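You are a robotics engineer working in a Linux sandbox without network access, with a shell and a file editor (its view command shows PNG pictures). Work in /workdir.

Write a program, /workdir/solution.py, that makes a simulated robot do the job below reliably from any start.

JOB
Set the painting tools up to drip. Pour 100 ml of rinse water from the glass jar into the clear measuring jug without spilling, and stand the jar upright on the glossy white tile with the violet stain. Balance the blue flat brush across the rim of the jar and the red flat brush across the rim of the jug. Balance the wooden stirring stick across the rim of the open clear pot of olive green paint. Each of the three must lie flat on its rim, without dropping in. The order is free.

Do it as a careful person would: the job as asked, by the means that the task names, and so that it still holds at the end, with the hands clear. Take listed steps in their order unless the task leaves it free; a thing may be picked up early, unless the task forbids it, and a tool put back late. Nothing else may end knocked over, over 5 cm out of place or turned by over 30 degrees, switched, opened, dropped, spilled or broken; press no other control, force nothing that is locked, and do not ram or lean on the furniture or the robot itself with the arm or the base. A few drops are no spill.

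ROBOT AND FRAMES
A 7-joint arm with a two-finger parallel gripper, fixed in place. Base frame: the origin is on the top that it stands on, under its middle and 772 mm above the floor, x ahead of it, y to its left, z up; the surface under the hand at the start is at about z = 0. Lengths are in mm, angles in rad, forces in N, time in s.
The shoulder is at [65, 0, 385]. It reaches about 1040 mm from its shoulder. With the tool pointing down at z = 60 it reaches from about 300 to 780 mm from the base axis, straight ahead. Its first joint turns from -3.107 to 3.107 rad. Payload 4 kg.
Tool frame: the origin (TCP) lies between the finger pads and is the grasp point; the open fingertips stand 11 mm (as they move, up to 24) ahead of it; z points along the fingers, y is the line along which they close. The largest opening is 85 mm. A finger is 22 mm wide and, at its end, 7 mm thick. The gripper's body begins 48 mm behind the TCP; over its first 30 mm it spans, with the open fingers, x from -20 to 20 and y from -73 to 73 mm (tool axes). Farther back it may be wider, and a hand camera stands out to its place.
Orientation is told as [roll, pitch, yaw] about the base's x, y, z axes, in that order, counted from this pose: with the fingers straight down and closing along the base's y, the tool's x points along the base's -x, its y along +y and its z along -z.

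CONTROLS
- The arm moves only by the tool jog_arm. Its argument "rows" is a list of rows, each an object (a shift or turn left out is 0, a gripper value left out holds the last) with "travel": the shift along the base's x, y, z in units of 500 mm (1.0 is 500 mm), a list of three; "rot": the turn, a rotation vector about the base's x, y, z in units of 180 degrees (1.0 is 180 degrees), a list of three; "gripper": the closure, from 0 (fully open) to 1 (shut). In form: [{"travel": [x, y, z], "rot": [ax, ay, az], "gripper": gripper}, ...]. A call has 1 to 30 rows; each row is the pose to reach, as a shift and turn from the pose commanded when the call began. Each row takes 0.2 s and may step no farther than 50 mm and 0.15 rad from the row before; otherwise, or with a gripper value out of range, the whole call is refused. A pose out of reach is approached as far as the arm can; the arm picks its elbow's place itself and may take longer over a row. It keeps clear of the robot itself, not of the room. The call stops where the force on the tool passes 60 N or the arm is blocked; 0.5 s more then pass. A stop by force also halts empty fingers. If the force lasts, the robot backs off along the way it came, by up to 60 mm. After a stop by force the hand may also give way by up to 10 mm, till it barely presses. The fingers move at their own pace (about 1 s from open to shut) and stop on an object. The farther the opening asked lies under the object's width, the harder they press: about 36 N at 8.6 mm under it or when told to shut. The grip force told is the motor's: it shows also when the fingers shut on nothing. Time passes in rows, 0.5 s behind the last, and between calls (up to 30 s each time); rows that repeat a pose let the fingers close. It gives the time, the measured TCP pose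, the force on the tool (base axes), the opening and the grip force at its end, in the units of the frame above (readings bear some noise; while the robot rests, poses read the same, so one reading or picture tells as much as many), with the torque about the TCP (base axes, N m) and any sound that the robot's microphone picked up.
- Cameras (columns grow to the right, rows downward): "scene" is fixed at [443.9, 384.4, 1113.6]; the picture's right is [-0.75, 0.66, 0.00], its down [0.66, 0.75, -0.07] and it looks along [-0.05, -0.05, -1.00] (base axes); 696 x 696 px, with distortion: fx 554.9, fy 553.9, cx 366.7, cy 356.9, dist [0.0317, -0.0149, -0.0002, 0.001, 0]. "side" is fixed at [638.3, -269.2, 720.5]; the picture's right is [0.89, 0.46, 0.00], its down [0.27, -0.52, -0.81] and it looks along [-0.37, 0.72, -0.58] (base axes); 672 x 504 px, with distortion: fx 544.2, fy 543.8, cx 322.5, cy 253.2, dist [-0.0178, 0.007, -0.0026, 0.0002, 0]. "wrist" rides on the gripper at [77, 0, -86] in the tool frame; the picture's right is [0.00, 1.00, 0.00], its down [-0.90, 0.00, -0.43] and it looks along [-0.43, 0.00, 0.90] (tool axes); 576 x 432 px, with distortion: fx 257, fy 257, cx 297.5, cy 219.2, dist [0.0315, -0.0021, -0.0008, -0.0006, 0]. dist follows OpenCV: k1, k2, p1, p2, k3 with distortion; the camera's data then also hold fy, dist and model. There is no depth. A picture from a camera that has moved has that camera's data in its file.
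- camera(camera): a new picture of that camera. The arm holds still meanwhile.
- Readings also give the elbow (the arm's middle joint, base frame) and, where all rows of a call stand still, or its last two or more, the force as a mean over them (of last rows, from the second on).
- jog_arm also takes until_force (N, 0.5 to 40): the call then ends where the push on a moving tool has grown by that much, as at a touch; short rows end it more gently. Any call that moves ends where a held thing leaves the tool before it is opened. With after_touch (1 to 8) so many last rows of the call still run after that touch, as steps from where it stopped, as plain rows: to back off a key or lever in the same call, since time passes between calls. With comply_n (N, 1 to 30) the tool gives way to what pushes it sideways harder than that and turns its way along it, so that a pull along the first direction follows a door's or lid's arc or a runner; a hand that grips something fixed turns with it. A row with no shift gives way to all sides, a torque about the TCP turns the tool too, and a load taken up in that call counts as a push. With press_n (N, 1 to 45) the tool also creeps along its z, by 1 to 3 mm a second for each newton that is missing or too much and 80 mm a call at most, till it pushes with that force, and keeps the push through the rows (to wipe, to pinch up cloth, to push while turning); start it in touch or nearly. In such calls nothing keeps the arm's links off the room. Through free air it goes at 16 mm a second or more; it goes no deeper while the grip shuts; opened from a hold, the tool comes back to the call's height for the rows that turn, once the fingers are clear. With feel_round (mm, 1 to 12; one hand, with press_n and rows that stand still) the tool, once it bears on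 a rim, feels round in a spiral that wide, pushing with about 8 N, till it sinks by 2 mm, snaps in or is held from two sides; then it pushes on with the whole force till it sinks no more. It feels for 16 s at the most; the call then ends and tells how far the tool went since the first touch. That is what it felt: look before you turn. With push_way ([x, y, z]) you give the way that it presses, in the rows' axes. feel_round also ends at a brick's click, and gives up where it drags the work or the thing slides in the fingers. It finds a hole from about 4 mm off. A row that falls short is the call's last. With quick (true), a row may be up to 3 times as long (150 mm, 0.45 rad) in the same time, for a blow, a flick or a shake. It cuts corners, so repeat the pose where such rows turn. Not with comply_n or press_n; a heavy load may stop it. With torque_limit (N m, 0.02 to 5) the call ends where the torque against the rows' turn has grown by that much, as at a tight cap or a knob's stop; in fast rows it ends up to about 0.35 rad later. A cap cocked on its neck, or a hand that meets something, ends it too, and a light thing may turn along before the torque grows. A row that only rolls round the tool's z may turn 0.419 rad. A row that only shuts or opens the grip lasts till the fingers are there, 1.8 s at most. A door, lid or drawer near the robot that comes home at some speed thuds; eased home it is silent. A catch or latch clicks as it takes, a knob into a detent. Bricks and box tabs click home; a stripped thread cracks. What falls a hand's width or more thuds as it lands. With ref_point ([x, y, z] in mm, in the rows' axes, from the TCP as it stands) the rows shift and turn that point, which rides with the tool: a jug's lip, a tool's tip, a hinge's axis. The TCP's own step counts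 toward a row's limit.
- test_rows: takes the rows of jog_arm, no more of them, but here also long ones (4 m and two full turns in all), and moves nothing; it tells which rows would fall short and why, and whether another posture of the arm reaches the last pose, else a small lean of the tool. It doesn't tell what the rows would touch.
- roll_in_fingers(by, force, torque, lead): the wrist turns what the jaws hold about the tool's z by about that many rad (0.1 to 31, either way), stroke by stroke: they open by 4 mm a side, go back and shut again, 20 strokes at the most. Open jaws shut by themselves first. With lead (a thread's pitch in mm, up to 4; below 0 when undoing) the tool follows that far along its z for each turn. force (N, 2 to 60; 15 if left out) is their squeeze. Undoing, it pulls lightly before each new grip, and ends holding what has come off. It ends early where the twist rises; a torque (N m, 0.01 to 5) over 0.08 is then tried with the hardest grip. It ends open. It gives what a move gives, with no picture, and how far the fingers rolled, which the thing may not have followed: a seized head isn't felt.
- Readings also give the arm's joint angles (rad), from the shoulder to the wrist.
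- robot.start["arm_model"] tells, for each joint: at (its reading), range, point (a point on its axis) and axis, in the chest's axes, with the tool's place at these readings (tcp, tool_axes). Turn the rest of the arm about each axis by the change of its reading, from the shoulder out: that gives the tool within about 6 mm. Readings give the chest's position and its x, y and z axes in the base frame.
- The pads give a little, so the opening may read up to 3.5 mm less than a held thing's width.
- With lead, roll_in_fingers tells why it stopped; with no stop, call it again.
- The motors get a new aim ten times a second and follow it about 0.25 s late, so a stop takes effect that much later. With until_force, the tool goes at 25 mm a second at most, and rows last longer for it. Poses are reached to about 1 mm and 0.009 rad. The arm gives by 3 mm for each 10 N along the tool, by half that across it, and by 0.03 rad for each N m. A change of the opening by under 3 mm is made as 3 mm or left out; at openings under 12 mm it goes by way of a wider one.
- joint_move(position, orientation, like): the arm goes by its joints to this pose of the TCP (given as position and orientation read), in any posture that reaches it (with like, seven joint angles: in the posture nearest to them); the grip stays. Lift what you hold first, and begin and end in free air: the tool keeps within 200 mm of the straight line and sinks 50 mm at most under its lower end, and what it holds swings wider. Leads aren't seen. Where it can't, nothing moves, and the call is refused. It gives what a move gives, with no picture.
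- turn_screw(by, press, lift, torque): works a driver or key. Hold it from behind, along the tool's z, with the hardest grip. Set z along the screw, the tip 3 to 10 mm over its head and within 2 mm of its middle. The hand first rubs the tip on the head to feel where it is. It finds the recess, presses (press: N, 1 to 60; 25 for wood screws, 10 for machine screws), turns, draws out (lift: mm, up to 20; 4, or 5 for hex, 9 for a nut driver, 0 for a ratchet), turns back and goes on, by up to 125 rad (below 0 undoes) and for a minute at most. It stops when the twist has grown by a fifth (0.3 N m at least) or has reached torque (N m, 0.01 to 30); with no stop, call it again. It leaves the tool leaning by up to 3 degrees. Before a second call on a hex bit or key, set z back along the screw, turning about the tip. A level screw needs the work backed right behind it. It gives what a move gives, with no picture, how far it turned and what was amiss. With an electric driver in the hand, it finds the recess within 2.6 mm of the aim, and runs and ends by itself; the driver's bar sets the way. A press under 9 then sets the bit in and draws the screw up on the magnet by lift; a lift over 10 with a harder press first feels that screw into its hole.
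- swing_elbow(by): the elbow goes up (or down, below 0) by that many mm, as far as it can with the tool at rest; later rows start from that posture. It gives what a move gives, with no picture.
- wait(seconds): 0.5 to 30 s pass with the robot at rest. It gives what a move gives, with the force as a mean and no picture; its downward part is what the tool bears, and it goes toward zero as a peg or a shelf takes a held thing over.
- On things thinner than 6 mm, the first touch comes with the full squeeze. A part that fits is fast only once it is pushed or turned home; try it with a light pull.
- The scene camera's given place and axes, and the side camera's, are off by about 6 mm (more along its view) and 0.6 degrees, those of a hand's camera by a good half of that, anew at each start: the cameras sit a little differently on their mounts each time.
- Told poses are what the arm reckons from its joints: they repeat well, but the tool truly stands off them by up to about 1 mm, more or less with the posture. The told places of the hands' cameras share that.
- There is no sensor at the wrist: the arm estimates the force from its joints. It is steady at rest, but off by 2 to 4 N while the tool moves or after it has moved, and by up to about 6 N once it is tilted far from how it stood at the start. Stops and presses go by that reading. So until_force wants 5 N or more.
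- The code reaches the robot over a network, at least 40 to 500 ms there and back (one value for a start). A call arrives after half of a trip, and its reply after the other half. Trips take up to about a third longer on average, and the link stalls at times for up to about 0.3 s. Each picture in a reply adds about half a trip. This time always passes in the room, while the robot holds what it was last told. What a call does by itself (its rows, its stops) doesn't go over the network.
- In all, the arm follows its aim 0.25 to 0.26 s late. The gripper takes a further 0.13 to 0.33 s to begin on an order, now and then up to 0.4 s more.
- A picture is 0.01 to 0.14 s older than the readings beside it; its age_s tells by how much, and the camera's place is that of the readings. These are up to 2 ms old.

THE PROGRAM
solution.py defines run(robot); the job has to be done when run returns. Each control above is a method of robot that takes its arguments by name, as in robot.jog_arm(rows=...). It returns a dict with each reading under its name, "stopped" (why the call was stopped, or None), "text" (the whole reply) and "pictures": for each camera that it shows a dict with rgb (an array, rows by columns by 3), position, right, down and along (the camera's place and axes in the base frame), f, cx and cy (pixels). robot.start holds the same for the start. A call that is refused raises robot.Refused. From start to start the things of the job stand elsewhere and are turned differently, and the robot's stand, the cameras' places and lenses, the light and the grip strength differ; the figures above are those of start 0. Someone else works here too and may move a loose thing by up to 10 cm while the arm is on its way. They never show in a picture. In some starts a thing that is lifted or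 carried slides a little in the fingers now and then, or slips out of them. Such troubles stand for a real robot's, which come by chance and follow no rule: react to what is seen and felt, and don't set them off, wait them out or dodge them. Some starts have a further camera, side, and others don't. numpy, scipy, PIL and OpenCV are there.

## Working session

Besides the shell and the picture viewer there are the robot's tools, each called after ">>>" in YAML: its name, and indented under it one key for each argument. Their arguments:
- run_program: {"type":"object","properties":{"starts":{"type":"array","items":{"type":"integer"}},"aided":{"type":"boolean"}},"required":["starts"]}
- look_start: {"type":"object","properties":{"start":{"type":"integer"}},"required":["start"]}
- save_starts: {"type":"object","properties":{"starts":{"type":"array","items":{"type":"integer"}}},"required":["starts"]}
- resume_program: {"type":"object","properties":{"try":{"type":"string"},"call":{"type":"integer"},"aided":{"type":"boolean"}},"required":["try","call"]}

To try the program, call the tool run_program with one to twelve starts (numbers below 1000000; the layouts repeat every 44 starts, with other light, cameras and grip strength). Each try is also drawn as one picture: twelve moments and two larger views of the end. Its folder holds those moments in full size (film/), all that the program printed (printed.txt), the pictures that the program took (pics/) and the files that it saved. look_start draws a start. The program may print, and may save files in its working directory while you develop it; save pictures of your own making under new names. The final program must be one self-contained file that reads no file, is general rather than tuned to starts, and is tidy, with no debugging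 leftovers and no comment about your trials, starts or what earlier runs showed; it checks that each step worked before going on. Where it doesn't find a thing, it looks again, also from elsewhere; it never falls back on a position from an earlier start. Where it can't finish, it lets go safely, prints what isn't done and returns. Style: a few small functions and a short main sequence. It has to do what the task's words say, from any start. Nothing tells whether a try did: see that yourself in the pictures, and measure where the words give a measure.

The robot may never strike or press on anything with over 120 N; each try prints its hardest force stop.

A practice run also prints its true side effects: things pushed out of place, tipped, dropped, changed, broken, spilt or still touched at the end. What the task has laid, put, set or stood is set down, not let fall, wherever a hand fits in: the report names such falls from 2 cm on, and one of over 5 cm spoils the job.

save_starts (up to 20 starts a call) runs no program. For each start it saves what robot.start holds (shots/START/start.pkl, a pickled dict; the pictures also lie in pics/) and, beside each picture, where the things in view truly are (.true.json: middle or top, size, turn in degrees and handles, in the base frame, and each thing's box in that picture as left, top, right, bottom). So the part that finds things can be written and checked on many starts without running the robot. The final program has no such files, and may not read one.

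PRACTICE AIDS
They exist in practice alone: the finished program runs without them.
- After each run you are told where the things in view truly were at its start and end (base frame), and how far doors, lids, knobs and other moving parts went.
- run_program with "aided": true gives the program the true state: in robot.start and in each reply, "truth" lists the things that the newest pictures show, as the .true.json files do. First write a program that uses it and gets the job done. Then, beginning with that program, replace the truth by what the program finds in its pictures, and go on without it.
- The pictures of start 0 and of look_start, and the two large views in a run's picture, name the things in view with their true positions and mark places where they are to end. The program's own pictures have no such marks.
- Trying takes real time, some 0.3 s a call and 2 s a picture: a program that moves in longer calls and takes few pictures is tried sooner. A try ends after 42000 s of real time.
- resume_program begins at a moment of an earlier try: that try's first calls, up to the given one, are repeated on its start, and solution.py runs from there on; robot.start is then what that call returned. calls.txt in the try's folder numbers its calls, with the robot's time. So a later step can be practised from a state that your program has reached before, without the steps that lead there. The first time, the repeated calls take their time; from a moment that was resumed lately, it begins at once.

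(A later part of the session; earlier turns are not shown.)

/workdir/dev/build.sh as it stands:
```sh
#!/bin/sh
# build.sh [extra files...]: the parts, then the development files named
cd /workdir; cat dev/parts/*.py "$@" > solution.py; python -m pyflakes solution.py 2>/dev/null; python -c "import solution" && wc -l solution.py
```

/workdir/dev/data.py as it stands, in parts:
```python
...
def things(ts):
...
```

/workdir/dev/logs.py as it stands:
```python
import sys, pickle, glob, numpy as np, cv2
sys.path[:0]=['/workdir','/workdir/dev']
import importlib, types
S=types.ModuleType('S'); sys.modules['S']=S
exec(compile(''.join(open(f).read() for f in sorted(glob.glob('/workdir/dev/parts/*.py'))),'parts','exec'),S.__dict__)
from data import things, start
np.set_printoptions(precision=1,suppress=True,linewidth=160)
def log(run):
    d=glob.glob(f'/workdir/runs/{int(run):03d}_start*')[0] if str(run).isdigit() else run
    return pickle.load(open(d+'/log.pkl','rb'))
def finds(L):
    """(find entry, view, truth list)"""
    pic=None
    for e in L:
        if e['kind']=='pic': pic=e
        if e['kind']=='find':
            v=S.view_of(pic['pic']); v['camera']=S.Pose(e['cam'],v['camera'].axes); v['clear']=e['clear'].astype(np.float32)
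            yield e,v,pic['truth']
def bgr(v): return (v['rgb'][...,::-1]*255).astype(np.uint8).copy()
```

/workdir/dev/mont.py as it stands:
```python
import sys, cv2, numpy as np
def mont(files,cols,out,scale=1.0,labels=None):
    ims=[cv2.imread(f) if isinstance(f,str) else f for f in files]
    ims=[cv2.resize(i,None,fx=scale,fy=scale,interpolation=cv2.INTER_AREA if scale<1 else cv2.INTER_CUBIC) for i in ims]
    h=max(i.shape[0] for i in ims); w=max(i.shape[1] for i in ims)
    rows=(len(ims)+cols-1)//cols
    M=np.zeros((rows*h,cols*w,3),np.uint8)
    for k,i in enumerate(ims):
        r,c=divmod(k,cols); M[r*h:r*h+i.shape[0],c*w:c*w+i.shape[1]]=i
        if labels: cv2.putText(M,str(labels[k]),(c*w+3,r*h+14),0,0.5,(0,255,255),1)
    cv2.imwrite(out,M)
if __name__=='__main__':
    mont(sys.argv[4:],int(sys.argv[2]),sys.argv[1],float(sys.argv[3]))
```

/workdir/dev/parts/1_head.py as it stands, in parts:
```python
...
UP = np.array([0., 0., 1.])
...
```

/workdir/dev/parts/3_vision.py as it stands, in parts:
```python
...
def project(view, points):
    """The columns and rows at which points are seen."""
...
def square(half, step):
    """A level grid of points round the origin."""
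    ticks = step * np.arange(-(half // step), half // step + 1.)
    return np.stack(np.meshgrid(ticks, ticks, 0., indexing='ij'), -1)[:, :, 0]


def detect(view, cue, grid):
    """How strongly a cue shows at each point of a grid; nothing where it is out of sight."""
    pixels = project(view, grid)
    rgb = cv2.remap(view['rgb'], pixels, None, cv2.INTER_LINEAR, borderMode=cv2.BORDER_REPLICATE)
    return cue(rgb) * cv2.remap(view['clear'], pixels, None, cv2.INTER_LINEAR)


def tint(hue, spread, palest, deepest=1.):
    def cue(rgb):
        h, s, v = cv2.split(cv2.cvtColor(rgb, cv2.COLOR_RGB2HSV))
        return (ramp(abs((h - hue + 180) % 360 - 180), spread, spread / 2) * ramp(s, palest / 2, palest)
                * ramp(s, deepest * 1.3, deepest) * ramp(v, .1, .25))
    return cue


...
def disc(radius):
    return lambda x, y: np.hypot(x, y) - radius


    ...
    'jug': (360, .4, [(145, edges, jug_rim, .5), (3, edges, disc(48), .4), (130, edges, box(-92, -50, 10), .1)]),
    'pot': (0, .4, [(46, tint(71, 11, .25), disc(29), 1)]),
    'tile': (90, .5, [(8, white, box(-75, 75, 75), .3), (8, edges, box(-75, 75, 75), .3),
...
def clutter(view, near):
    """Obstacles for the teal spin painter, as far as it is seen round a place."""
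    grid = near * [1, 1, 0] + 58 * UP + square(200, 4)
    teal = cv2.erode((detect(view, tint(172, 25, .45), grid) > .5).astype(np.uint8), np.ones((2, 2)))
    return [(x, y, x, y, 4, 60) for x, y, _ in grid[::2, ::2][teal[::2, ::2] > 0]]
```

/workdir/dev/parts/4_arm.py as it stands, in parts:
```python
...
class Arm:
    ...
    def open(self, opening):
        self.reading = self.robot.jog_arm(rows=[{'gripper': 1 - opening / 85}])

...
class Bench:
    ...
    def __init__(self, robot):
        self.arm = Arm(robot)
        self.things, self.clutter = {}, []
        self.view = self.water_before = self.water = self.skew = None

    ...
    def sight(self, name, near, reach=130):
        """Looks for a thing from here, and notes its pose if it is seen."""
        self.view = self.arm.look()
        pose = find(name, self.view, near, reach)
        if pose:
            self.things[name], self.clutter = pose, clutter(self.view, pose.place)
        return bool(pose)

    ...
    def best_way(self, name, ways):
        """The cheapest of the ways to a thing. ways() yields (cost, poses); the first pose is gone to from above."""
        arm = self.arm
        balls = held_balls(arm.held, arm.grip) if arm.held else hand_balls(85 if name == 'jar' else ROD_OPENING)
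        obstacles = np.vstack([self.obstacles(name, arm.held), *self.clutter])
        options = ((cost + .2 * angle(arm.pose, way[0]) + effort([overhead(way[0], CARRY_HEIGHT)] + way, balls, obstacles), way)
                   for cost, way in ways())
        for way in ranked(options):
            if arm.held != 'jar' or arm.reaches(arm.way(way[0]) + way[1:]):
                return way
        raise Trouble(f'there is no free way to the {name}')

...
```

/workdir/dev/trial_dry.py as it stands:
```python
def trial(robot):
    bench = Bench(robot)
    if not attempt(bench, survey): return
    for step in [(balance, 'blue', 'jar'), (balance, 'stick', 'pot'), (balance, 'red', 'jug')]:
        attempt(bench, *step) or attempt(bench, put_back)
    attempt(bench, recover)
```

View /workdir/view/m.png

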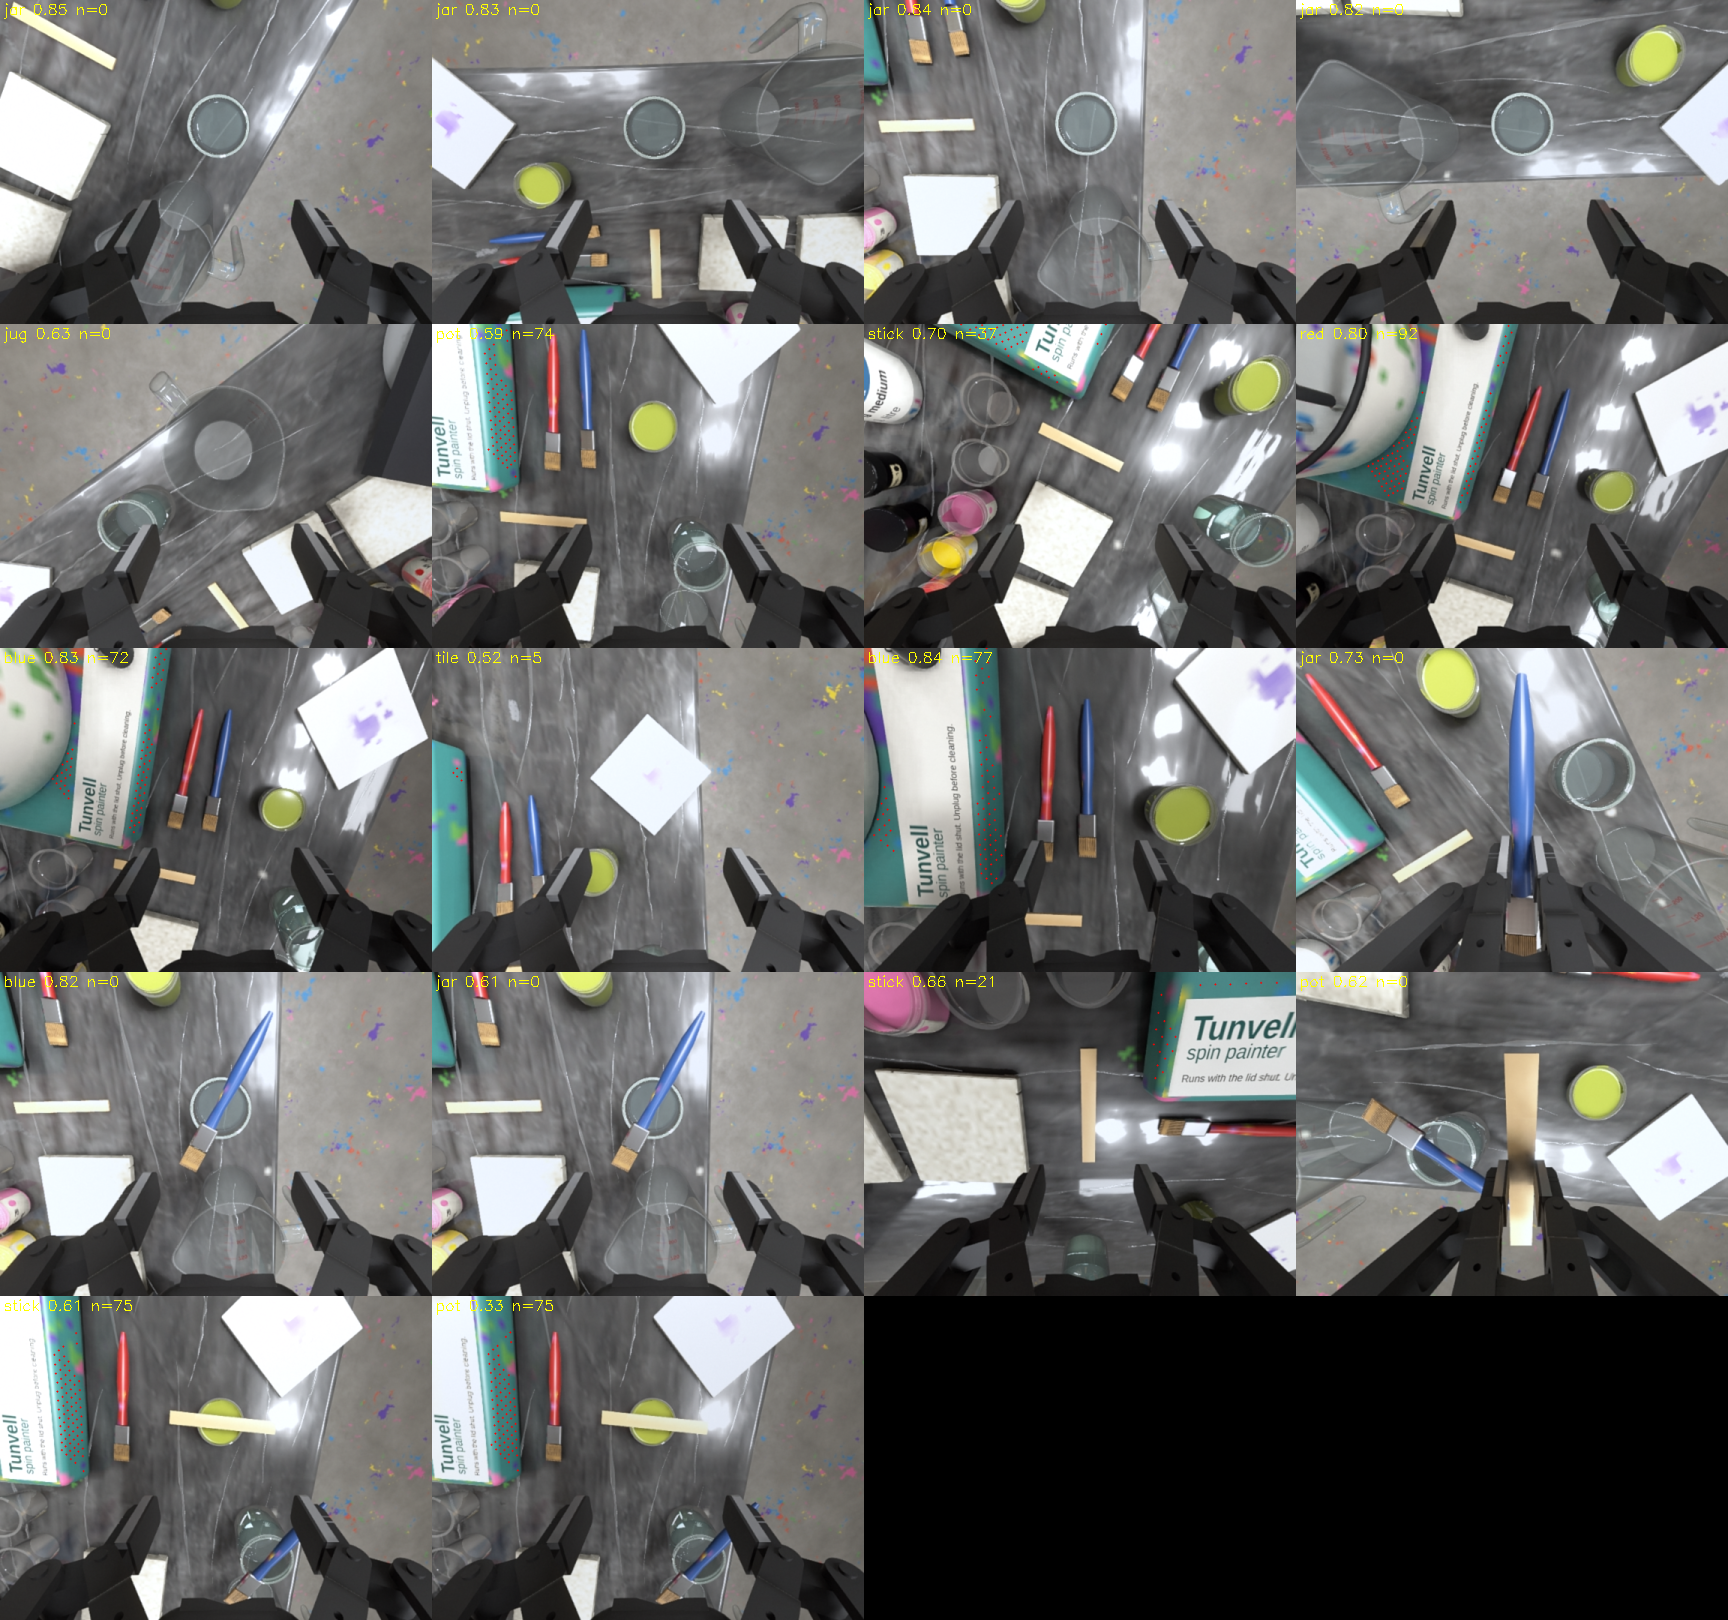

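```bash
cd /workdir && cat > /tmp/t2.py <<'EOF'
import sys; sys.path.insert(0,'/workdir/dev')
from logs import *
from mont import mont
L=log(10); ims=[]
for e,v,t in list(finds(L))[3:]:
    T=things(t)
    if 'pot' not in T: continue
    c=T['pot'][0]; out=[]
    for h in (38,42,46,50):
        g=np.r_[c,h]+S.square(60,.5)
        m=S.detect(v,S.tint(71,16,.25),g)>.5
        n,lab,st,cen=cv2.connectedComponentsWithStats(m.astype(np.uint8))
        if n<2: continue
        k=1+st[1:,4].argmax(); p=g[lab==k].mean(0)
        out.append(f'h{h}: {p[:2]-c} r{np.sqrt(st[k,4]/np.pi)*.5:.1f}')
    print(e['name'],e['cam']-np.r_[c,0],*out)
    g=np.r_[c,54]+S.square(60,.4); im=cv2.remap(bgr(v),S.project(v,g),None,cv2.INTER_CUBIC); cv2.circle(im,(150,150),85,(0,0,255),1); ims.append(im)
mont(ims,6,'/workdir/view/m.png',1)
EOF
python /tmp/t2.py
```

```text
jar [ -68.9 -190.6  332.1] h38: [2.2 1.7] r33.8 h42: [ 1.2 -0.9] r33.3 h46: [ 0.3 -3.5] r32.9 h50: [-0.7 -6.1] r32.4
jug [-172.4 -309.5  336.5]
pot [-16.7 -26.6 336.4] h38: [0.4 0.5] r34.5 h42: [0.1 0.1] r34.0 h46: [-0.1 -0.2] r33.6 h50: [-0.3 -0.6] r33.1
stick [-243.9   -2.4  336.6] h38: [ 6.3 -0.5] r34.1 h42: [ 3.  -0.5] r33.7 h46: [-0.4 -0.5] r33.2 h50: [-3.7 -0.5] r32.8
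red [-99.2 122.1 336.1] h38: [ 3.4 -3.5] r33.6 h42: [ 2.  -1.9] r33.1 h46: [ 0.7 -0.2] r32.7 h50: [-0.7  1.5] r32.2
blue [-49.5  92.2 336.3] h38: [ 1.1 -4.7] r32.6 h42: [ 0.4 -3.4] r32.2 h46: [-0.2 -2.1] r31.7 h50: [-0.9 -0.8] r31.3
tile [128.7  -8.5 345.2] h38: [ 1.9 -9.5] r27.0 h42: [ 3.5 -9.5] r26.7 h46: [ 5.2 -9.5] r26.3 h50: [ 6.8 -9.5] r26.0
blue [-50.3 101.1 259.6] h38: [ 2.5 -5.1] r33.8 h42: [ 1.6 -3.2] r33.2 h46: [ 0.6 -1.2] r32.6 h50: [-0.3  0.7] r32.0
jar [ -84.9 -107.5  306.2] h38: [3.  3.1] r33.9 h42: [1.7 1.5] r33.4 h46: [ 0.3 -0.2] r32.9 h50: [-1.  -1.8] r32.4
blue [ -57.9 -181.1  336.3] h38: [-12.1  -8.9] r19.9 h42: [-12.7 -11.3] r19.6 h46: [-13.3 -13.6] r19.4 h50: [-13.9 -15.8] r19.1
jar [ -57.9 -181.1  336.3] h38: [-12.1  -8.9] r19.9 h42: [-12.7 -11.3] r19.6 h46: [-13.3 -13.6] r19.4 h50: [-13.9 -15.9] r19.1
stick [-308.9   58.6  243.3] h38: [-39.9  18.1] r14.2 h42: [-43.6  19.4] r13.4 h46: [-47.2  20.7] r12.3 h50: [-50.4  22.4] r11.0
pot [-62.  -81.7 305.6] h38: [2.  2.5] r34.2 h42: [1.  1.2] r33.7 h46: [ 0.1 -0. ] r33.2 h50: [-0.9 -1.3] r32.6
stick [  3.9  -2.2 336.5] h38: [13.9 13.2] r19.6 h42: [13.7 13. ] r19.3 h46: [13.6 12.8] r19.1 h50: [13.5 12.6] r18.8
pot [  3.9  -2.2 336.6] h38: [13.9 13.2] r19.6 h42: [13.7 13. ] r19.3 h46: [13.5 12.8] r19.1 h50: [13.4 12.6] r18.8
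```

View /workdir/view/m.png

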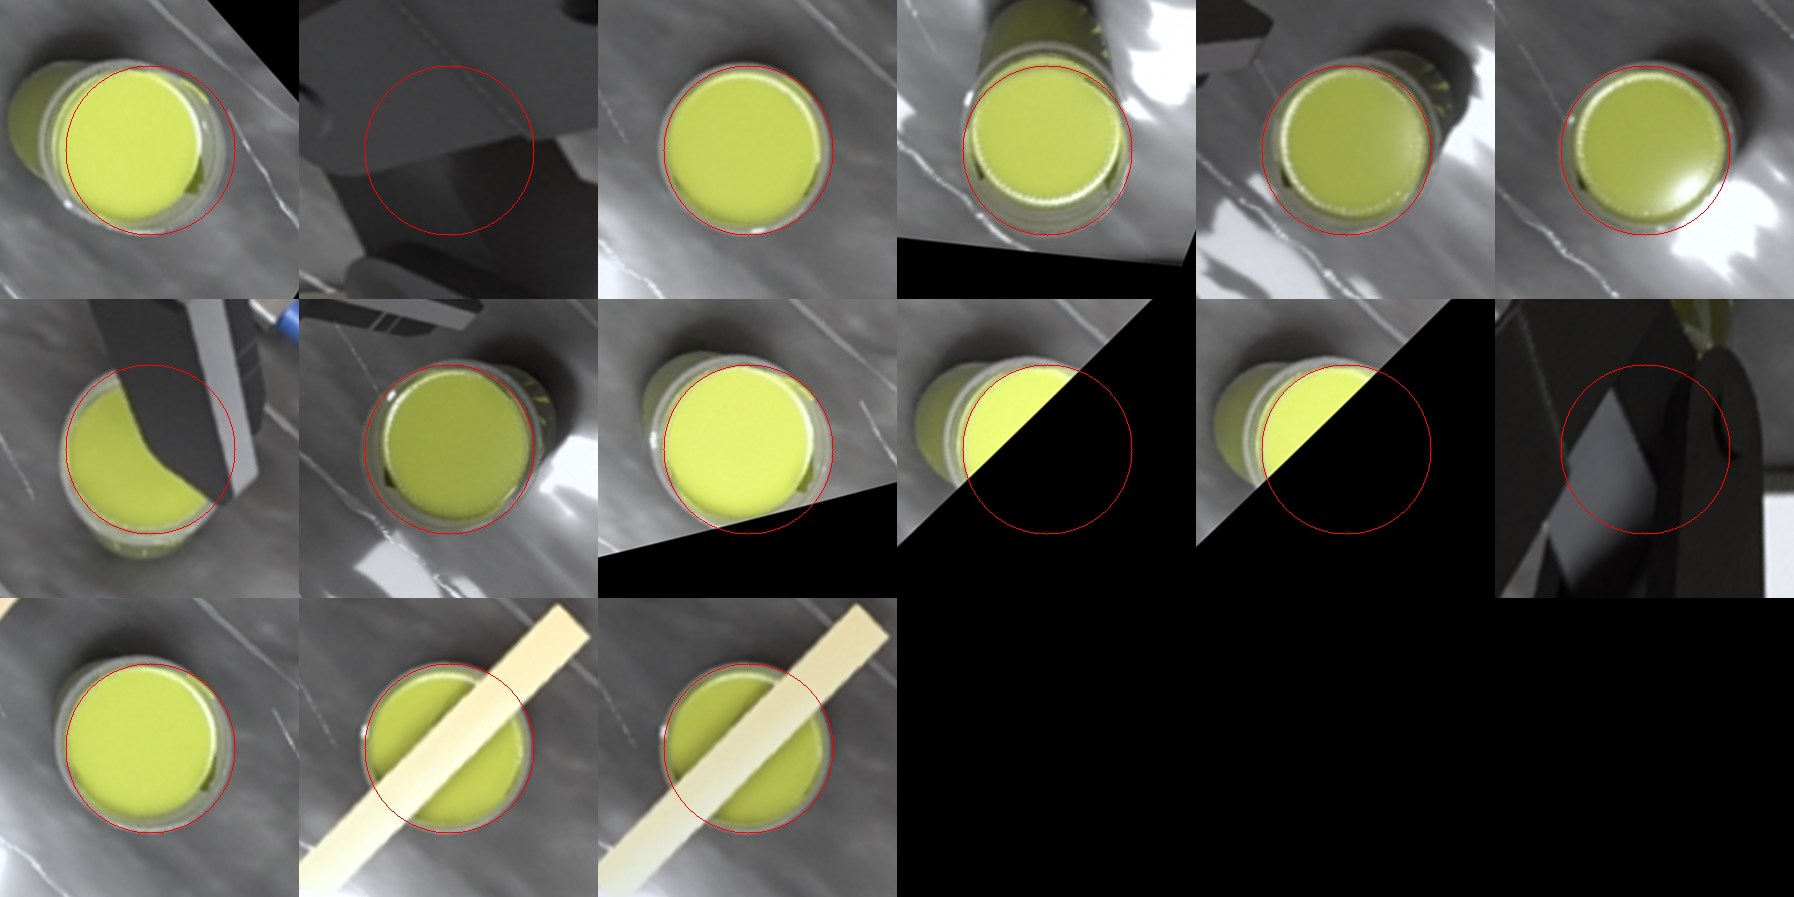

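```bash
cd /workdir && python - <<'EOF'
import re
def sub(f,a,b):
    s=open(f).read(); assert s.count(a)==1,(f,a,s.count(a)); open(f,'w').write(s.replace(a,b))
sub('dev/parts/3_vision.py',"disc(29), 1)]","disc(33), 1)]")
sub('dev/parts/3_vision.py',"""    grid = near * [1, 1, 0] + 58 * UP + square(200, 4)
    teal = cv2.erode((detect(view, tint(172, 25, .45), grid) > .5).astype(np.uint8), np.ones((2, 2)))
""","""    grid = near * [1, 1, 0] + square(200, 4)
    teal = np.min([detect(view, tint(172, 25, .45), grid + height * UP) for height in (10, 58)], 0)
    teal = cv2.erode((teal > .5).astype(np.uint8), np.ones((2, 2)))
""")
sub('dev/parts/4_arm.py',"self.things, self.clutter = {}, []","self.things, self.clutter = {}, {}")
sub('dev/parts/4_arm.py',"self.things[name], self.clutter = pose,","self.things[name], self.clutter[name] = pose,")
sub('dev/parts/4_arm.py',"*self.clutter])","*self.clutter[name]])")
EOF
cat > dev/edit.py <<'EOF'
def sub(f,a,b):
    f='/workdir/dev/'+(f if '.' in f else 'parts/'+[x for x in __import__('os').listdir('/workdir/dev/parts') if x.startswith(f)][0])
    s=open(f).read(); assert s.count(a)==1,(f,a,s.count(a)); open(f,'w').write(s.replace(a,b))
EOF
dev/build.sh dev/debug.py dev/trial_dry.py
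```

```text
961 solution.py
```

>>> run_program:
  starts: [0,1,3,20,22,34]
  aided: true

```text
start 0: the program ran to its end; ended at 329 s after 165 calls; force stops 0; side effects: none; picture: runs/011_start0/film.png
truly, at the start (base frame, mm): rinse jar middle [416.0, 339.0, 50.0], turned -91.0 degrees; measuring jug middle [324.0, 213.0, 73.0], turned -36.0 degrees; mixing tile middle [659.0, 570.0, 4.0], turned 91.0 degrees; flat brush middle [429.0, 622.0, 8.0], turned -132.0 degrees; stirring stick middle [233.0, 530.0, 2.0], turned 135.0 degrees; pot of olive paint middle [485.0, 526.0, 27.0], turned -134.0 degrees; flat brush middle [385.0, 651.0, 8.0], turned -137.0 degrees; pouring medium pump middle [-14.0, 690.0, 200.0], slid to -0.0 (shut 0.0, open 13.0); pot of pink paint middle [28.0, 495.0, 27.0], turned 37.0 degrees; pot lid middle [-88.0, 513.0, 50.0], turned 45.0 degrees; pot of yellow paint middle [-35.0, 438.0, 27.0], turned 37.0 degrees; mixing cup middle [85.0, 559.0, 27.0], turned 45.0 degrees; canvas middle [138.0, 399.0, 9.0], turned 42.0 degrees; pot lid middle [-85.0, 601.0, 50.0], turned 55.0 degrees; pot of white paint middle [-88.0, 513.0, 27.0], turned 45.0 degrees; pot of red paint middle [-88.0, 371.0, 27.0], turned 37.0 degrees
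truly, at the end (base frame, mm): rinse jar middle [416.0, 339.0, 50.0], turned -91.0 degrees; measuring jug middle [324.0, 213.0, 73.0], turned -36.0 degrees; mixing tile middle [659.0, 570.0, 4.0], turned 91.0 degrees; flat brush middle [431.0, 344.0, 107.0], turned -166.0 degrees; stirring stick middle [485.0, 527.0, 56.0], turned 135.0 degrees; pot of olive paint middle [485.0, 526.0, 27.0], turned -134.0 degrees; flat brush middle [384.0, 653.0, 8.0], turned -136.0 degrees; speed dial middle [404.0, 799.0, 81.0], turned to 0.0 degrees (shut 0.0, open 120.0); spin painter lid middle [201.0, 874.0, 165.0], turned to -0.0 degrees (shut 0.0, open 98.0); heat switch middle [459.0, 984.0, 279.0], turned to 8.0 degrees (shut 8.0, open -8.0); spin platter middle [202.0, 873.0, 91.0], turned to 0.0 degrees (shut 0.0, open 360.0); spin painter middle [224.0, 851.0, 80.0], turned 45.0 degrees; mixing cup middle [134.0, 629.0, 27.0], turned 45.0 degrees; pouring medium pump middle [-14.0, 690.0, 200.0], slid to -0.0 (shut 0.0, open 13.0); mixing cup middle [85.0, 559.0, 27.0], turned 45.0 degrees
truly, parts that move: pouring medium pump slides from 0 (shut) to 13 (open) mm: -0 at the start, -0 to -0 on the way, -0 at the end; speed dial turns from 0 (shut) to 120 (open) degrees: 0 at the start, 0 to 0 on the way, 0 at the end; spin painter lid turns from 0 (shut) to 98 (open) degrees: -0 at the start, -0 to -0 on the way, -0 at the end; spin platter turns from 0 (shut) to 360 (open) degrees: -0 at the start, -0 to -0 on the way, 0 at the end; heat switch turns from 8 (shut) to -8 (open) degrees: 8 at the start, 8 to 8 on the way, 8 at the end
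 F [0.4, 0.5, -0.2]
[66 167s] close blue gap 14.0 grip [10.2  0.4 26.3] az180 pitch75 roll0 q[ 1.1  1.2  0.   1.1  0.1  0.6 -0.3]
[72 177s] find jar 0.73 [416.4 341.1   0. ] h0
[72 177s] approach jar -> [418.3 341.2 126.3] az15 pitch75 roll0 q[ 1.3  0.6  0.3  1.8  0.   0.6 -0.8]
[76 184s] lower touch False at 0.0 over goal, F [1.9, 0.8, 0.1]
[83 194s] find blue 0.82 [430.  342.2 100. ] h-166
[85 196s] find jar 0.61 [415.4 338.1   0. ] h0
[91 207s] find stick 0.66 [233.4 529.1   0. ] h-45
[91 207s] approach stick -> [233.4 529.1  23.5] az135 pitch90 roll0 q[ 1.2  0.8 -0.   1.4  0.   0.9  1.1]
   [97] jog_arm stopped stopped in row 13: the force on the tool changed by as much as was ask [233.7, 529.3, 23.4] [-0.1, 0.2, 1.3]
[97 218s] lower touch True at 5.9 over goal, F [-0.1, 0.2, 1.3]
[99 221s] close stick gap 17.9 grip [ 0.1  0.3 23.4] az-180 pitch90 roll0 q[ 1.2  1.1 -0.   1.4  0.   0.6  1.1]
[105 230s] find pot 0.93 [485.4 526.1   0. ] h0
[105 230s] approach pot -> [485.7 526.3  77.4] az135 pitch90 roll0 q[ 0.6  0.9 -0.2  1.2 -0.1  1.1  1.8]
[109 238s] lower touch False at 0.0 over goal, F [0.4, 0.3, 0.8]
[117 253s] find stick 0.68 [483.4 528.1  54. ] h-45
[119 255s] find pot 0.48 [485.4 525.1   0. ] h0
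[124 262s] find red 0.82 [384.4 648.1   0. ] h-137
[124 262s] approach red -> [376.8 641.   25.5] az43 pitch75 roll0 q[ 1.2  1.   0.1  1.2  0.   0.7 -0.4]
   [130] jog_arm stopped stopped in row 4: the force on the tool changed by as much as was aske [378.0, 640.1, 32.9] [2.5, -1.9, 1.7]
[130 272s] lower touch True at 13.4 over goal, F [2.5, -1.9, 1.7]
   [132] jog_arm stopped stopped in row 1: the held thing left the tool; the commanded pose is  [377.7, 643.0, 39.8] [0.9, 1.7, -1.2]
balance: the fingers have missed the red
[140 286s] find red 0.82 [384.4 650.1   0. ] h-136
[140 286s] approach red -> [380.  639.6  25.2] az76 pitch72 roll-10 q[ 1.2  1.   0.1  1.2  0.1  0.8 -0.5]
[146 300s] lower touch False at 0.0 over goal, F [-0.1, 0.1, 5.2]
balance: the fingers have not met the bench
[154 310s] find red 0.80 [383.4 650.1   0. ] h-136
[154 310s] approach red -> [375.9 642.8  25.5] az44 pitch75 roll0 q[ 1.   0.9 -0.   1.3 -0.1  0.6 -0.3]
   [159] jog_arm stopped stopped in row 4: the force on the tool changed by as much as was aske [377.4, 644.8, 43.2] [2.8, -0.6, 0.5]
   [160] jog_arm stopped stopped in row 2: the force on the tool changed by as much as was aske [377.8, 645.2, 43.2] [3.3, -2.3, 0.0]
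balance: something is in the way
real 456 s, cpu 49 s

start 1: the program ran to its end; ended at 301 s after 147 calls; force stops 0; side effects: none; picture: runs/011_start1/film.png
truly, at the start (base frame, mm): rinse jar middle [406.0, 470.0, 50.0], turned -85.0 degrees; measuring jug middle [562.0, 804.0, 73.0], turned 86.0 degrees; mixing tile middle [95.0, 286.0, 4.0], turned -140.0 degrees; flat brush middle [314.0, 262.0, 8.0], turned 48.0 degrees; stirring stick middle [509.0, 354.0, 2.0], turned -45.0 degrees; pot of olive paint middle [322.0, 591.0, 27.0], turned 133.0 degrees; flat brush middle [357.0, 233.0, 8.0], turned 43.0 degrees; speed dial middle [339.0, 85.0, 81.0], turned to 0.0 degrees (shut 0.0, open 120.0)
truly, at the end (base frame, mm): rinse jar middle [406.0, 470.0, 50.0], turned -85.0 degrees; measuring jug middle [562.0, 804.0, 73.0], turned 86.0 degrees; mixing tile middle [95.0, 286.0, 4.0], turned -140.0 degrees; flat brush middle [286.0, 199.0, 8.0], turned 62.0 degrees; stirring stick middle [324.0, 593.0, 56.0], turned 15.0 degrees; pot of olive paint middle [322.0, 591.0, 27.0], turned 133.0 degrees; flat brush middle [357.0, 233.0, 8.0], turned 43.0 degrees; canvas middle [604.0, 484.0, 9.0], turned -138.0 degrees; mixing cup middle [658.0, 325.0, 27.0], turned -135.0 degrees; mixing cup middle [608.0, 255.0, 27.0], turned -135.0 degrees; pot of pink paint middle [714.0, 389.0, 27.0], turned -143.0 degrees; pouring medium pump middle [756.0, 194.0, 200.0], slid to -0.0 (shut 0.0, open 13.0); speed dial middle [339.0, 85.0, 81.0], turned to 0.0 degrees (shut 0.0, open 120.0); pot of yellow paint middle [778.0, 446.0, 27.0], turned -143.0 degrees
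truly, parts that move: speed dial turns from 0 (shut) to 120 (open) degrees: 0 at the start, 0 to 0 on the way, 0 at the end; heat switch turns from 8 (shut) to -8 (open) degrees: 8 at the start, 8 to 8 on the way, 8 at the end; pouring medium pump slides from 0 (shut) to 13 (open) mm: -0 at the start, -0 to -0 on the way, -0 at the end; spin painter lid turns from 0 (shut) to 98 (open) degrees: -0 at the start, -0 to -0 on the way, -0 at the end; spin platter turns from 0 (shut) to 360 (open) degrees: -0 at the start, -0 to -0 on the way, -0 at the end
   REFUSED joint_move it found no way there; nothing moved
   REFUSED joint_move it found no way there; nothing moved
[14 19s] find jar 0.85 [404.4 474.5   0. ] h0
[19 29s] find jar 0.84 [408.4 473.5   0. ] h0
[24 39s] find jar 0.84 [405.4 474.5   0. ] h0
[29 49s] find jar 0.83 [403.4 470.5   0. ] h0
[29 49s] calibrate [-2.   2.6  3.4]
[34 72s] find jug 0.54 [560.4 792.5   0. ] h-120
[39 80s] find pot 0.95 [321.4 593.5   0. ] h0
[44 89s] find stick 0.66 [508.4 356.5   0. ] h-45
[49 106s] find red 0.80 [357.4 236.5   0. ] h43
[54 128s] find blue 0.81 [312.4 264.5   0. ] h48
[59 138s] find tile 0.57 [ 95.4 288.5   0. ] h40
[64 145s] find blue 0.85 [314.4 265.5   0. ] h48
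[64 145s] approach blue -> [324.4 276.6  23.5] az-132 pitch90 roll0 q[ 0.5  0.6 -0.4  2.1  0.4  0.6  2.8]
   [70] jog_arm stopped stopped in row 5: the force on the tool changed by as much as was aske [324.8, 276.9, 31.2] [-0.8, 0.6, 2.9]
[70 154s] lower touch True at 13.7 over goal, F [-0.8, 0.6, 2.9]
balance: the fingers have missed the blue
[80 166s] find blue 0.67 [285.4 203.5   0. ] h61
balance: there is no free way to the blue
balance: there is no free way to the blue
[91 194s] find stick 0.65 [508.4 356.5   0. ] h-45
[91 194s] approach stick -> [508.4 356.5  23.5] az-45 pitch90 roll0 q[ 0.7  0.9  0.   1.4 -0.   0.9 -1.4]
   [97] jog_arm stopped stopped in row 13: the force on the tool changed by as much as was ask [508.2, 356.7, 23.4] [-2.1, 2.3, 1.3]
[97 204s] lower touch True at 5.9 over goal, F [-2.1, 2.3, 1.3]
[99 207s] close stick gap 18.0 grip [-0.3  0.  23.4] az16 pitch90 roll-0 q[ 0.7  1.1  0.   1.4 -0.   0.7 -1.4]
[105 216s] find pot 0.94 [321.4 592.5   0. ] h0
[105 216s] approach pot -> [321.1 592.4  77.4] az31 pitch90 roll-0 q[ 1.5  1.1  0.3  0.6 -0.   1.3 -1.2]
[109 223s] lower touch False at 0.0 over goal, F [-0.3, 0.3, 2.5]
[117 235s] find stick 0.44 None
[122 253s] find stick 0.30 None
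[127 272s] find stick 0.32 None
balance: the stick does not lie across the pot
balance: there is no free way to the stick
balance: there is no free way to the stick
balance: there is no free way to the red
balance: there is no free way to the red
balance: there is no free way to the red
real 367 s, cpu 48 s

start 3: the program ran to its end; ended at 330 s after 200 calls; force stops 0; side effects: none; picture: runs/011_start3/film.png
truly, at the start (base frame, mm): rinse jar middle [460.0, 403.0, 50.0], turned 45.0 degrees; measuring jug middle [362.0, 295.0, 73.0], turned 49.0 degrees; mixing tile middle [600.0, 484.0, 4.0], turned 16.0 degrees; flat brush middle [429.0, 622.0, 8.0], turned -132.0 degrees; stirring stick middle [223.0, 552.0, 2.0], turned -67.0 degrees; pot of olive paint middle [341.0, 474.0, 27.0], turned -81.0 degrees; flat brush middle [385.0, 651.0, 8.0], turned -137.0 degrees; pouring medium pump middle [-14.0, 690.0, 200.0], slid to -0.0 (shut 0.0, open 13.0); pot lid middle [-88.0, 513.0, 50.0], turned 45.0 degrees; pot of pink paint middle [28.0, 495.0, 27.0], turned 37.0 degrees; pot of yellow paint middle [-35.0, 438.0, 27.0], turned 37.0 degrees; mixing cup middle [85.0, 559.0, 27.0], turned 45.0 degrees; pot lid middle [-85.0, 601.0, 50.0], turned 55.0 degrees; pot of white paint middle [-88.0, 513.0, 27.0], turned 45.0 degrees; canvas middle [138.0, 399.0, 9.0], turned 42.0 degrees; pot of red paint middle [-88.0, 371.0, 27.0], turned 37.0 degrees
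truly, at the end (base frame, mm): rinse jar middle [460.0, 403.0, 50.0], turned 45.0 degrees; measuring jug middle [362.0, 295.0, 73.0], turned 49.0 degrees; mixing tile middle [600.0, 484.0, 4.0], turned 16.0 degrees; flat brush middle [473.0, 404.0, 107.0], turned 179.0 degrees; stirring stick middle [340.0, 473.0, 56.0], turned -180.0 degrees; pot of olive paint middle [341.0, 474.0, 27.0], turned -81.0 degrees; flat brush middle [352.0, 292.0, 152.0], turned -74.0 degrees; canvas middle [138.0, 399.0, 9.0], turned 42.0 degrees; canvas middle [11.0, 272.0, 9.0], turned 47.0 degrees; pot of pink paint middle [28.0, 495.0, 27.0], turned 37.0 degrees; mixing cup middle [85.0, 559.0, 27.0], turned 45.0 degrees
truly, parts that move: pouring medium pump slides from 0 (shut) to 13 (open) mm: -0 at the start, -0 to -0 on the way, -0 at the end; speed dial turns from 0 (shut) to 120 (open) degrees: 0 at the start, 0 to 0 on the way, 0 at the end; spin painter lid turns from 0 (shut) to 98 (open) degrees: -0 at the start, -0 to -0 on the way, -0 at the end; spin platter turns from 0 (shut) to 360 (open) degrees: -0 at the start, -0 to -0 on the way, 0 at the end; heat switch turns from 8 (shut) to -8 (open) degrees: 8 at the start, 8 to 8 on the way, 8 at the end
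9  0.7]
   [96] jog_arm stopped stopped in row 11: the force on the tool changed by as much as was ask [222.3, 552.0, 25.6] [-2.4, -2.1, 3.7]
[96 177s] lower touch True at 8.1 over goal, F [-2.4, -2.1, 3.7]
balance: the fingers have missed the stick
[106 190s] find stick 0.67 [217.1 496.8   0. ] h-67
[110 194s] find stick 0.70 [217.1 497.8   0. ] h-67
[110 194s] approach stick -> [217.1 497.8  23.5] az113 pitch90 roll0 q[ 1.2  0.8 -0.1  1.6  0.1  0.8  0.7]
   [116] jog_arm stopped stopped in row 13: the force on the tool changed by as much as was ask [216.8, 497.4, 22.9] [-2.2, 0.8, 2.2]
[116 204s] lower touch True at 5.4 over goal, F [-2.2, 0.8, 2.2]
[118 207s] close stick gap 18.0 grip [ 0.3 -0.5 22.9] az169 pitch90 roll0 q[ 1.2  1.  -0.   1.6  0.1  0.5  0.7]
[124 216s] find pot 0.31 None
[128 218s] find pot 0.26 None
[133 226s] find pot 0.90 [340.1 472.8   0. ] h0
[133 226s] approach pot -> [339.8 473.3  76.9] az-11 pitch90 roll0 q[ 1.3  1.1  0.2  0.7  0.1  1.4 -1.7]
[137 233s] lower touch False at 0.0 over goal, F [-0.9, -0.8, 3.7]
[145 245s] find stick 0.72 [338.1 472.8  54. ] h180
[147 247s] find pot 0.50 [340.1 472.8   0. ] h0
[152 253s] find red 0.81 [384.1 648.8   0. ] h-137
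[152 253s] approach red -> [376.5 641.7  25.5] az43 pitch75 roll0 q[ 1.2  1.   0.1  1.2  0.   0.8 -0.4]
   [157] jog_arm stopped stopped in row 4: the force on the tool changed by as much as was aske [378.2, 641.4, 35.8] [-0.4, -3.4, 2.5]
   [159] jog_arm stopped stopped in row 6: the force on the tool changed by as much as was aske [377.9, 641.2, 34.0] [-0.6, -0.4, 4.9]
[159 263s] lower touch True at 14.5 over goal, F [-0.6, -0.4, 4.9]
balance: the fingers have missed the red
[169 275s] find red 0.81 [384.1 647.8   0. ] h-136
[169 275s] approach red -> [376.6 640.6  25.5] az44 pitch75 roll0 q[ 1.2  1.   0.1  1.2  0.   0.8 -0.5]
   [175] jog_arm stopped stopped in row 6: the force on the tool changed by as much as was aske [377.8, 639.5, 32.8] [-1.5, -3.6, 4.0]
[175 284s] lower touch True at 13.3 over goal, F [-1.5, -3.6, 4.0]
[177 286s] close red gap 11.6 grip [10.3  1.6 33.8] az-179 pitch75 roll-0 q[ 1.2  1.2  0.1  1.   0.   0.7 -0.4]
[183 298s] find jug 0.54 [354.1 283.8   0. ] h-130
[183 298s] approach jug -> [357.  279.1 178.8] az106 pitch75 roll-0 q[ 0.1  0.4 -0.5  2.3 -0.   0.4  1.3]
[187 306s] lower touch False at 0.0 over goal, F [-1.3, -1.5, 2.2]
[195 322s] find red 0.79 [352.8 289.7 145. ] h-74
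[197 324s] find jug 0.42 [353.1 282.8   0. ] h-130
real 496 s, cpu 58 s

start 20: the program did not end by itself; ended at 57 s after 28 calls; force stops 0; side effects: stir stick lies in olive pot, not on its rim; picture: runs/011_start20/film.png
truly, at the start (base frame, mm): rinse jar middle [671.0, 199.0, 50.0], turned -159.0 degrees; measuring jug middle [969.0, 121.0, 73.0], turned -172.0 degrees; mixing tile middle [281.0, 119.0, 4.0], turned 21.0 degrees; flat brush middle [407.0, -37.0, 8.0], turned 3.0 degrees; stirring stick middle [732.0, 56.0, 2.0], turned 165.0 degrees; pot of olive paint middle [541.0, 40.0, 27.0], turned -179.0 degrees; flat brush middle [417.0, -88.0, 8.0], turned -2.0 degrees
truly, at the end (base frame, mm): rinse jar middle [671.0, 199.0, 50.0], turned -159.0 degrees; measuring jug middle [969.0, 121.0, 73.0], turned -172.0 degrees; mixing tile middle [281.0, 119.0, 4.0], turned 21.0 degrees; flat brush middle [407.0, -37.0, 8.0], turned 3.0 degrees; stirring stick middle [732.0, 56.0, 2.0], turned 165.0 degrees; pot of olive paint middle [541.0, 40.0, 27.0], turned -179.0 degrees; flat brush middle [417.0, -88.0, 8.0], turned -2.0 degrees; canvas middle [770.0, -85.0, 9.0], turned 177.0 degrees; canvas middle [950.0, -85.0, 9.0], turned -178.0 degrees; mixing cup middle [695.0, -235.0, 27.0], turned 180.0 degrees; pot of pink paint middle [780.0, -230.0, 27.0], turned 172.0 degrees
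[13 21s] find jar 0.85 [672.7 200.3   0. ] h0
[18 34s] find jar 0.83 [671.7 196.3   0. ] h0
[23 45s] find jar 0.85 [672.7 200.3   0. ] h0
[28 56s] find jar 0.83 [669.7 201.3   0. ] h0
[28 56s] calibrate [-2.6  0.5 -0.3]

start 22: the program ran to its end; ended at 571 s after 274 calls; force stops 0; side effects: stir stick lies in olive pot, not on its rim; picture: runs/011_start22/film.png
truly, at the start (base frame, mm): rinse jar middle [615.0, 464.0, 50.0], turned -151.0 degrees; measuring jug middle [419.0, 283.0, 73.0], turned -146.0 degrees; mixing tile middle [815.0, 642.0, 4.0], turned 114.0 degrees; flat brush middle [499.0, 622.0, 8.0], turned -132.0 degrees; stirring stick middle [304.0, 530.0, 2.0], turned 135.0 degrees; pot of olive paint middle [410.0, 491.0, 27.0], turned 139.0 degrees; flat brush middle [456.0, 651.0, 8.0], turned -137.0 degrees
truly, at the end (base frame, mm): rinse jar middle [615.0, 464.0, 50.0], turned -151.0 degrees; measuring jug middle [419.0, 283.0, 73.0], turned -146.0 degrees; mixing tile middle [815.0, 642.0, 4.0], turned 114.0 degrees; flat brush middle [499.0, 622.0, 8.0], turned -132.0 degrees; stirring stick middle [304.0, 530.0, 2.0], turned 135.0 degrees; pot of olive paint middle [410.0, 491.0, 27.0], turned 139.0 degrees; flat brush middle [456.0, 651.0, 8.0], turned -137.0 degrees
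truly, parts that move: speed dial turns from 0 (shut) to 120 (open) degrees: 0 at the start, 0 to 0 on the way, 0 at the end; pouring medium pump slides from 0 (shut) to 13 (open) mm: -0 at the start, -0 to -0 on the way, -0 at the end; spin painter lid turns from 0 (shut) to 98 (open) degrees: -0 at the start, -0 to -0 on the way, -0 at the end; spin platter turns from 0 (shut) to 360 (open) degrees: -0 at the start, -0 to -0 on the way, -0 at the end; heat switch turns from 8 (shut) to -8 (open) degrees: 8 at the start, 8 to 8 on the way, 8 at the end
 43s] calibrate [-0.4  2.8 -5.8]
[33 66s] find jug 0.66 [431.6 290.    0. ] h34
[37 72s] find pot 0.94 [409.6 491.    0. ] h0
[41 79s] find stick 0.69 [303.6 530.    0. ] h-45
[45 88s] find red 0.78 [455.6 649.    0. ] h-137
[49 99s] find blue 0.82 [499.6 621.    0. ] h-132
   REFUSED joint_move it found no way there; nothing moved
[54 109s] find tile 0.36 None
[59 126s] find tile 0.37 None
[64 138s] find tile 0.31 None
[68 141s] find tile 0.34 None
[73 153s] find tile 0.35 None
   REFUSED joint_move it found no way there; nothing moved
[78 162s] find tile 0.32 None
[83 177s] find tile 0.07 None
[88 190s] find tile 0.18 None
survey: the tile is not found
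[104 212s] find jar 0.82 [613.6 464.    0. ] h0
[109 220s] find jar 0.82 [613.6 464.    0. ] h0
[114 228s] find jar 0.83 [614.6 464.    0. ] h0
[119 236s] find jar 0.84 [614.6 464.    0. ] h0
[119 236s] calibrate [-0.4  2.8 -6. ]
[124 259s] find jug 0.65 [431.6 291.    0. ] h34
[129 268s] find pot 0.94 [409.6 491.    0. ] h0
[133 275s] find stick 0.68 [303.6 530.    0. ] h-45
[137 284s] find red 0.78 [455.6 649.    0. ] h-137
[141 294s] find blue 0.82 [498.6 620.    0. ] h-132
[145 302s] find tile 0.28 None
[149 306s] find tile 0.30 None
   REFUSED joint_move it found no way there; nothing moved
[154 316s] find tile 0.37 None
[159 332s] find tile 0.36 None
   REFUSED joint_move it found no way there; nothing moved
[165 344s] find tile 0.36 None
[170 353s] find tile 0.33 None
[175 365s] find tile 0.26 None
   REFUSED joint_move it found no way there; nothing moved
[180 374s] find tile 0.23 None
survey: the tile is not found
[196 397s] find jar 0.82 [613.6 464.    0. ] h0
[201 405s] find jar 0.82 [613.6 464.    0. ] h0
[206 413s] find jar 0.81 [613.6 464.    0. ] h0
[211 421s] find jar 0.84 [614.6 464.    0. ] h0
[211 421s] calibrate [-0.4  2.8 -6. ]
[216 441s] find jug 0.67 [431.6 290.    0. ] h34
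[220 447s] find pot 0.94 [409.6 491.    0. ] h0
[224 454s] find stick 0.69 [303.6 531.    0. ] h-45
[228 463s] find red 0.78 [455.6 649.    0. ] h-137
[232 472s] find blue 0.82 [498.6 620.    0. ] h-132
   REFUSED joint_move it found no way there; nothing moved
[237 482s] find tile 0.38 None
[242 498s] find tile 0.37 None
[247 510s] find tile 0.28 None
[251 514s] find tile 0.28 None
[256 526s] find tile 0.34 None
   REFUSED joint_move it found no way there; nothing moved
[261 535s] find tile 0.34 None
[266 551s] find tile 0.07 None
[271 566s] find tile 0.18 None
survey: the tile is not found
real 768 s, cpu 133 s

start 34: the program ran to its end; ended at 549 s after 266 calls; force stops 0; side effects: stir stick lies in olive pot, not on its rim; picture: runs/011_start34/film.png
truly, at the start (base frame, mm): rinse jar middle [552.0, 342.0, 50.0], turned 107.0 degrees; measuring jug middle [294.0, 248.0, 73.0], turned 53.0 degrees; mixing tile middle [810.0, 626.0, 4.0], turned 140.0 degrees; flat brush middle [499.0, 622.0, 8.0], turned -132.0 degrees; stirring stick middle [395.0, 350.0, 2.0], turned -47.0 degrees; pot of olive paint middle [403.0, 444.0, 27.0], turned -83.0 degrees; flat brush middle [456.0, 651.0, 8.0], turned -137.0 degrees; pouring medium pump middle [57.0, 690.0, 200.0], slid to -0.0 (shut 0.0, open 13.0); pot lid middle [-18.0, 513.0, 50.0], turned 45.0 degrees; pot of pink paint middle [-173.0, 342.0, 83.0], turned -7.0 degrees
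truly, at the end (base frame, mm): rinse jar middle [552.0, 342.0, 50.0], turned 107.0 degrees; measuring jug middle [294.0, 248.0, 73.0], turned 53.0 degrees; mixing tile middle [810.0, 626.0, 4.0], turned 140.0 degrees; flat brush middle [499.0, 622.0, 8.0], turned -132.0 degrees; stirring stick middle [395.0, 350.0, 2.0], turned -47.0 degrees; pot of olive paint middle [403.0, 444.0, 27.0], turned -83.0 degrees; flat brush middle [456.0, 651.0, 8.0], turned -137.0 degrees
truly, parts that move: pouring medium pump slides from 0 (shut) to 13 (open) mm: -0 at the start, -0 to -0 on the way, -0 at the end; speed dial turns from 0 (shut) to 120 (open) degrees: 0 at the start, 0 to 0 on the way, 0 at the end; spin painter lid turns from 0 (shut) to 98 (open) degrees: -0 at the start, -0 to -0 on the way, -0 at the end; spin platter turns from 0 (shut) to 360 (open) degrees: -0 at the start, -0 to -0 on the way, -0 at the end; heat switch turns from 8 (shut) to -8 (open) degrees: 8 at the start, 8 to 8 on the way, 8 at the end

[27 52s] find jar 0.82 [549.2 336.9   0. ] h0
[27 52s] calibrate [3.3 3.8 1.7]
[32 71s] find jug 0.68 [285.2 235.9   0. ] h-127
[37 84s] find pot 0.94 [402.2 442.9   0. ] h0
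[41 90s] find stick 0.70 [394.2 350.9   0. ] h-48
[46 102s] find red 0.80 [454.2 648.9   0. ] h-137
[50 112s] find blue 0.83 [498.2 619.9   0. ] h-132
[54 119s] find tile 0.45 None
[58 123s] find tile 0.44 None
[63 132s] find tile 0.37 None
[68 147s] find tile 0.34 None
[73 153s] find tile 0.35 None
   REFUSED joint_move it found no way there; nothing moved
[78 161s] find tile 0.33 None
   REFUSED joint_move it found no way there; nothing moved
   [81] jog_arm stopped None [-173.8, 214.6, 278.3] [-0.1, 1.0, -0.5]
survey: a pose is out of reach
[96 192s] find jar 0.82 [550.2 341.9   0. ] h0
[101 201s] find jar 0.82 [550.2 341.9   0. ] h0
[106 210s] find jar 0.82 [550.2 341.9   0. ] h0
[111 220s] find jar 0.83 [550.2 341.9   0. ] h0
[111 220s] calibrate [3.2 3.6 1.6]
[116 238s] find jug 0.69 [285.2 234.9   0. ] h-127
[121 251s] find pot 0.94 [402.2 442.9   0. ] h0
[125 257s] find stick 0.69 [394.2 350.9   0. ] h-48
[130 269s] find red 0.80 [454.2 648.9   0. ] h-137
[134 277s] find blue 0.83 [498.2 620.9   0. ] h-132
[138 284s] find tile 0.42 None
[142 288s] find tile 0.42 None
   REFUSED joint_move it found no way there; nothing moved
[147 295s] find tile 0.38 None
[152 310s] find tile 0.34 None
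[157 316s] find tile 0.34 None
   REFUSED joint_move it found no way there; nothing moved
[162 324s] find tile 0.33 None
[167 338s] find tile 0.20 None
[172 349s] find tile 0.17 None
survey: the tile is not found
[187 375s] find jar 0.82 [550.2 341.9   0. ] h0
[192 384s] find jar 0.82 [550.2 341.9   0. ] h0
[197 393s] find jar 0.82 [550.2 341.9   0. ] h0
[202 402s] find jar 0.83 [550.2 341.9   0. ] h0
[202 402s] calibrate [3.1 3.8 1.6]
[207 431s] find jug 0.69 [285.2 235.9   0. ] h-127
[212 444s] find pot 0.94 [402.2 442.9   0. ] h0
[216 450s] find stick 0.68 [394.2 350.9   0. ] h-48
[221 461s] find red 0.79 [454.2 647.9   0. ] h-137
[225 470s] find blue 0.83 [498.2 619.9   0. ] h-132
[229 478s] find tile 0.42 None
[233 481s] find tile 0.42 None
   REFUSED joint_move it found no way there; nothing moved
[238 489s] find tile 0.37 None
[243 504s] find tile 0.35 None
[248 511s] find tile 0.35 None
   REFUSED joint_move it found no way there; nothing moved
[253 519s] find tile 0.33 None
[258 533s] find tile 0.20 None
[263 544s] find tile 0.17 None
survey: the tile is not found
real 735 s, cpu 128 s
```

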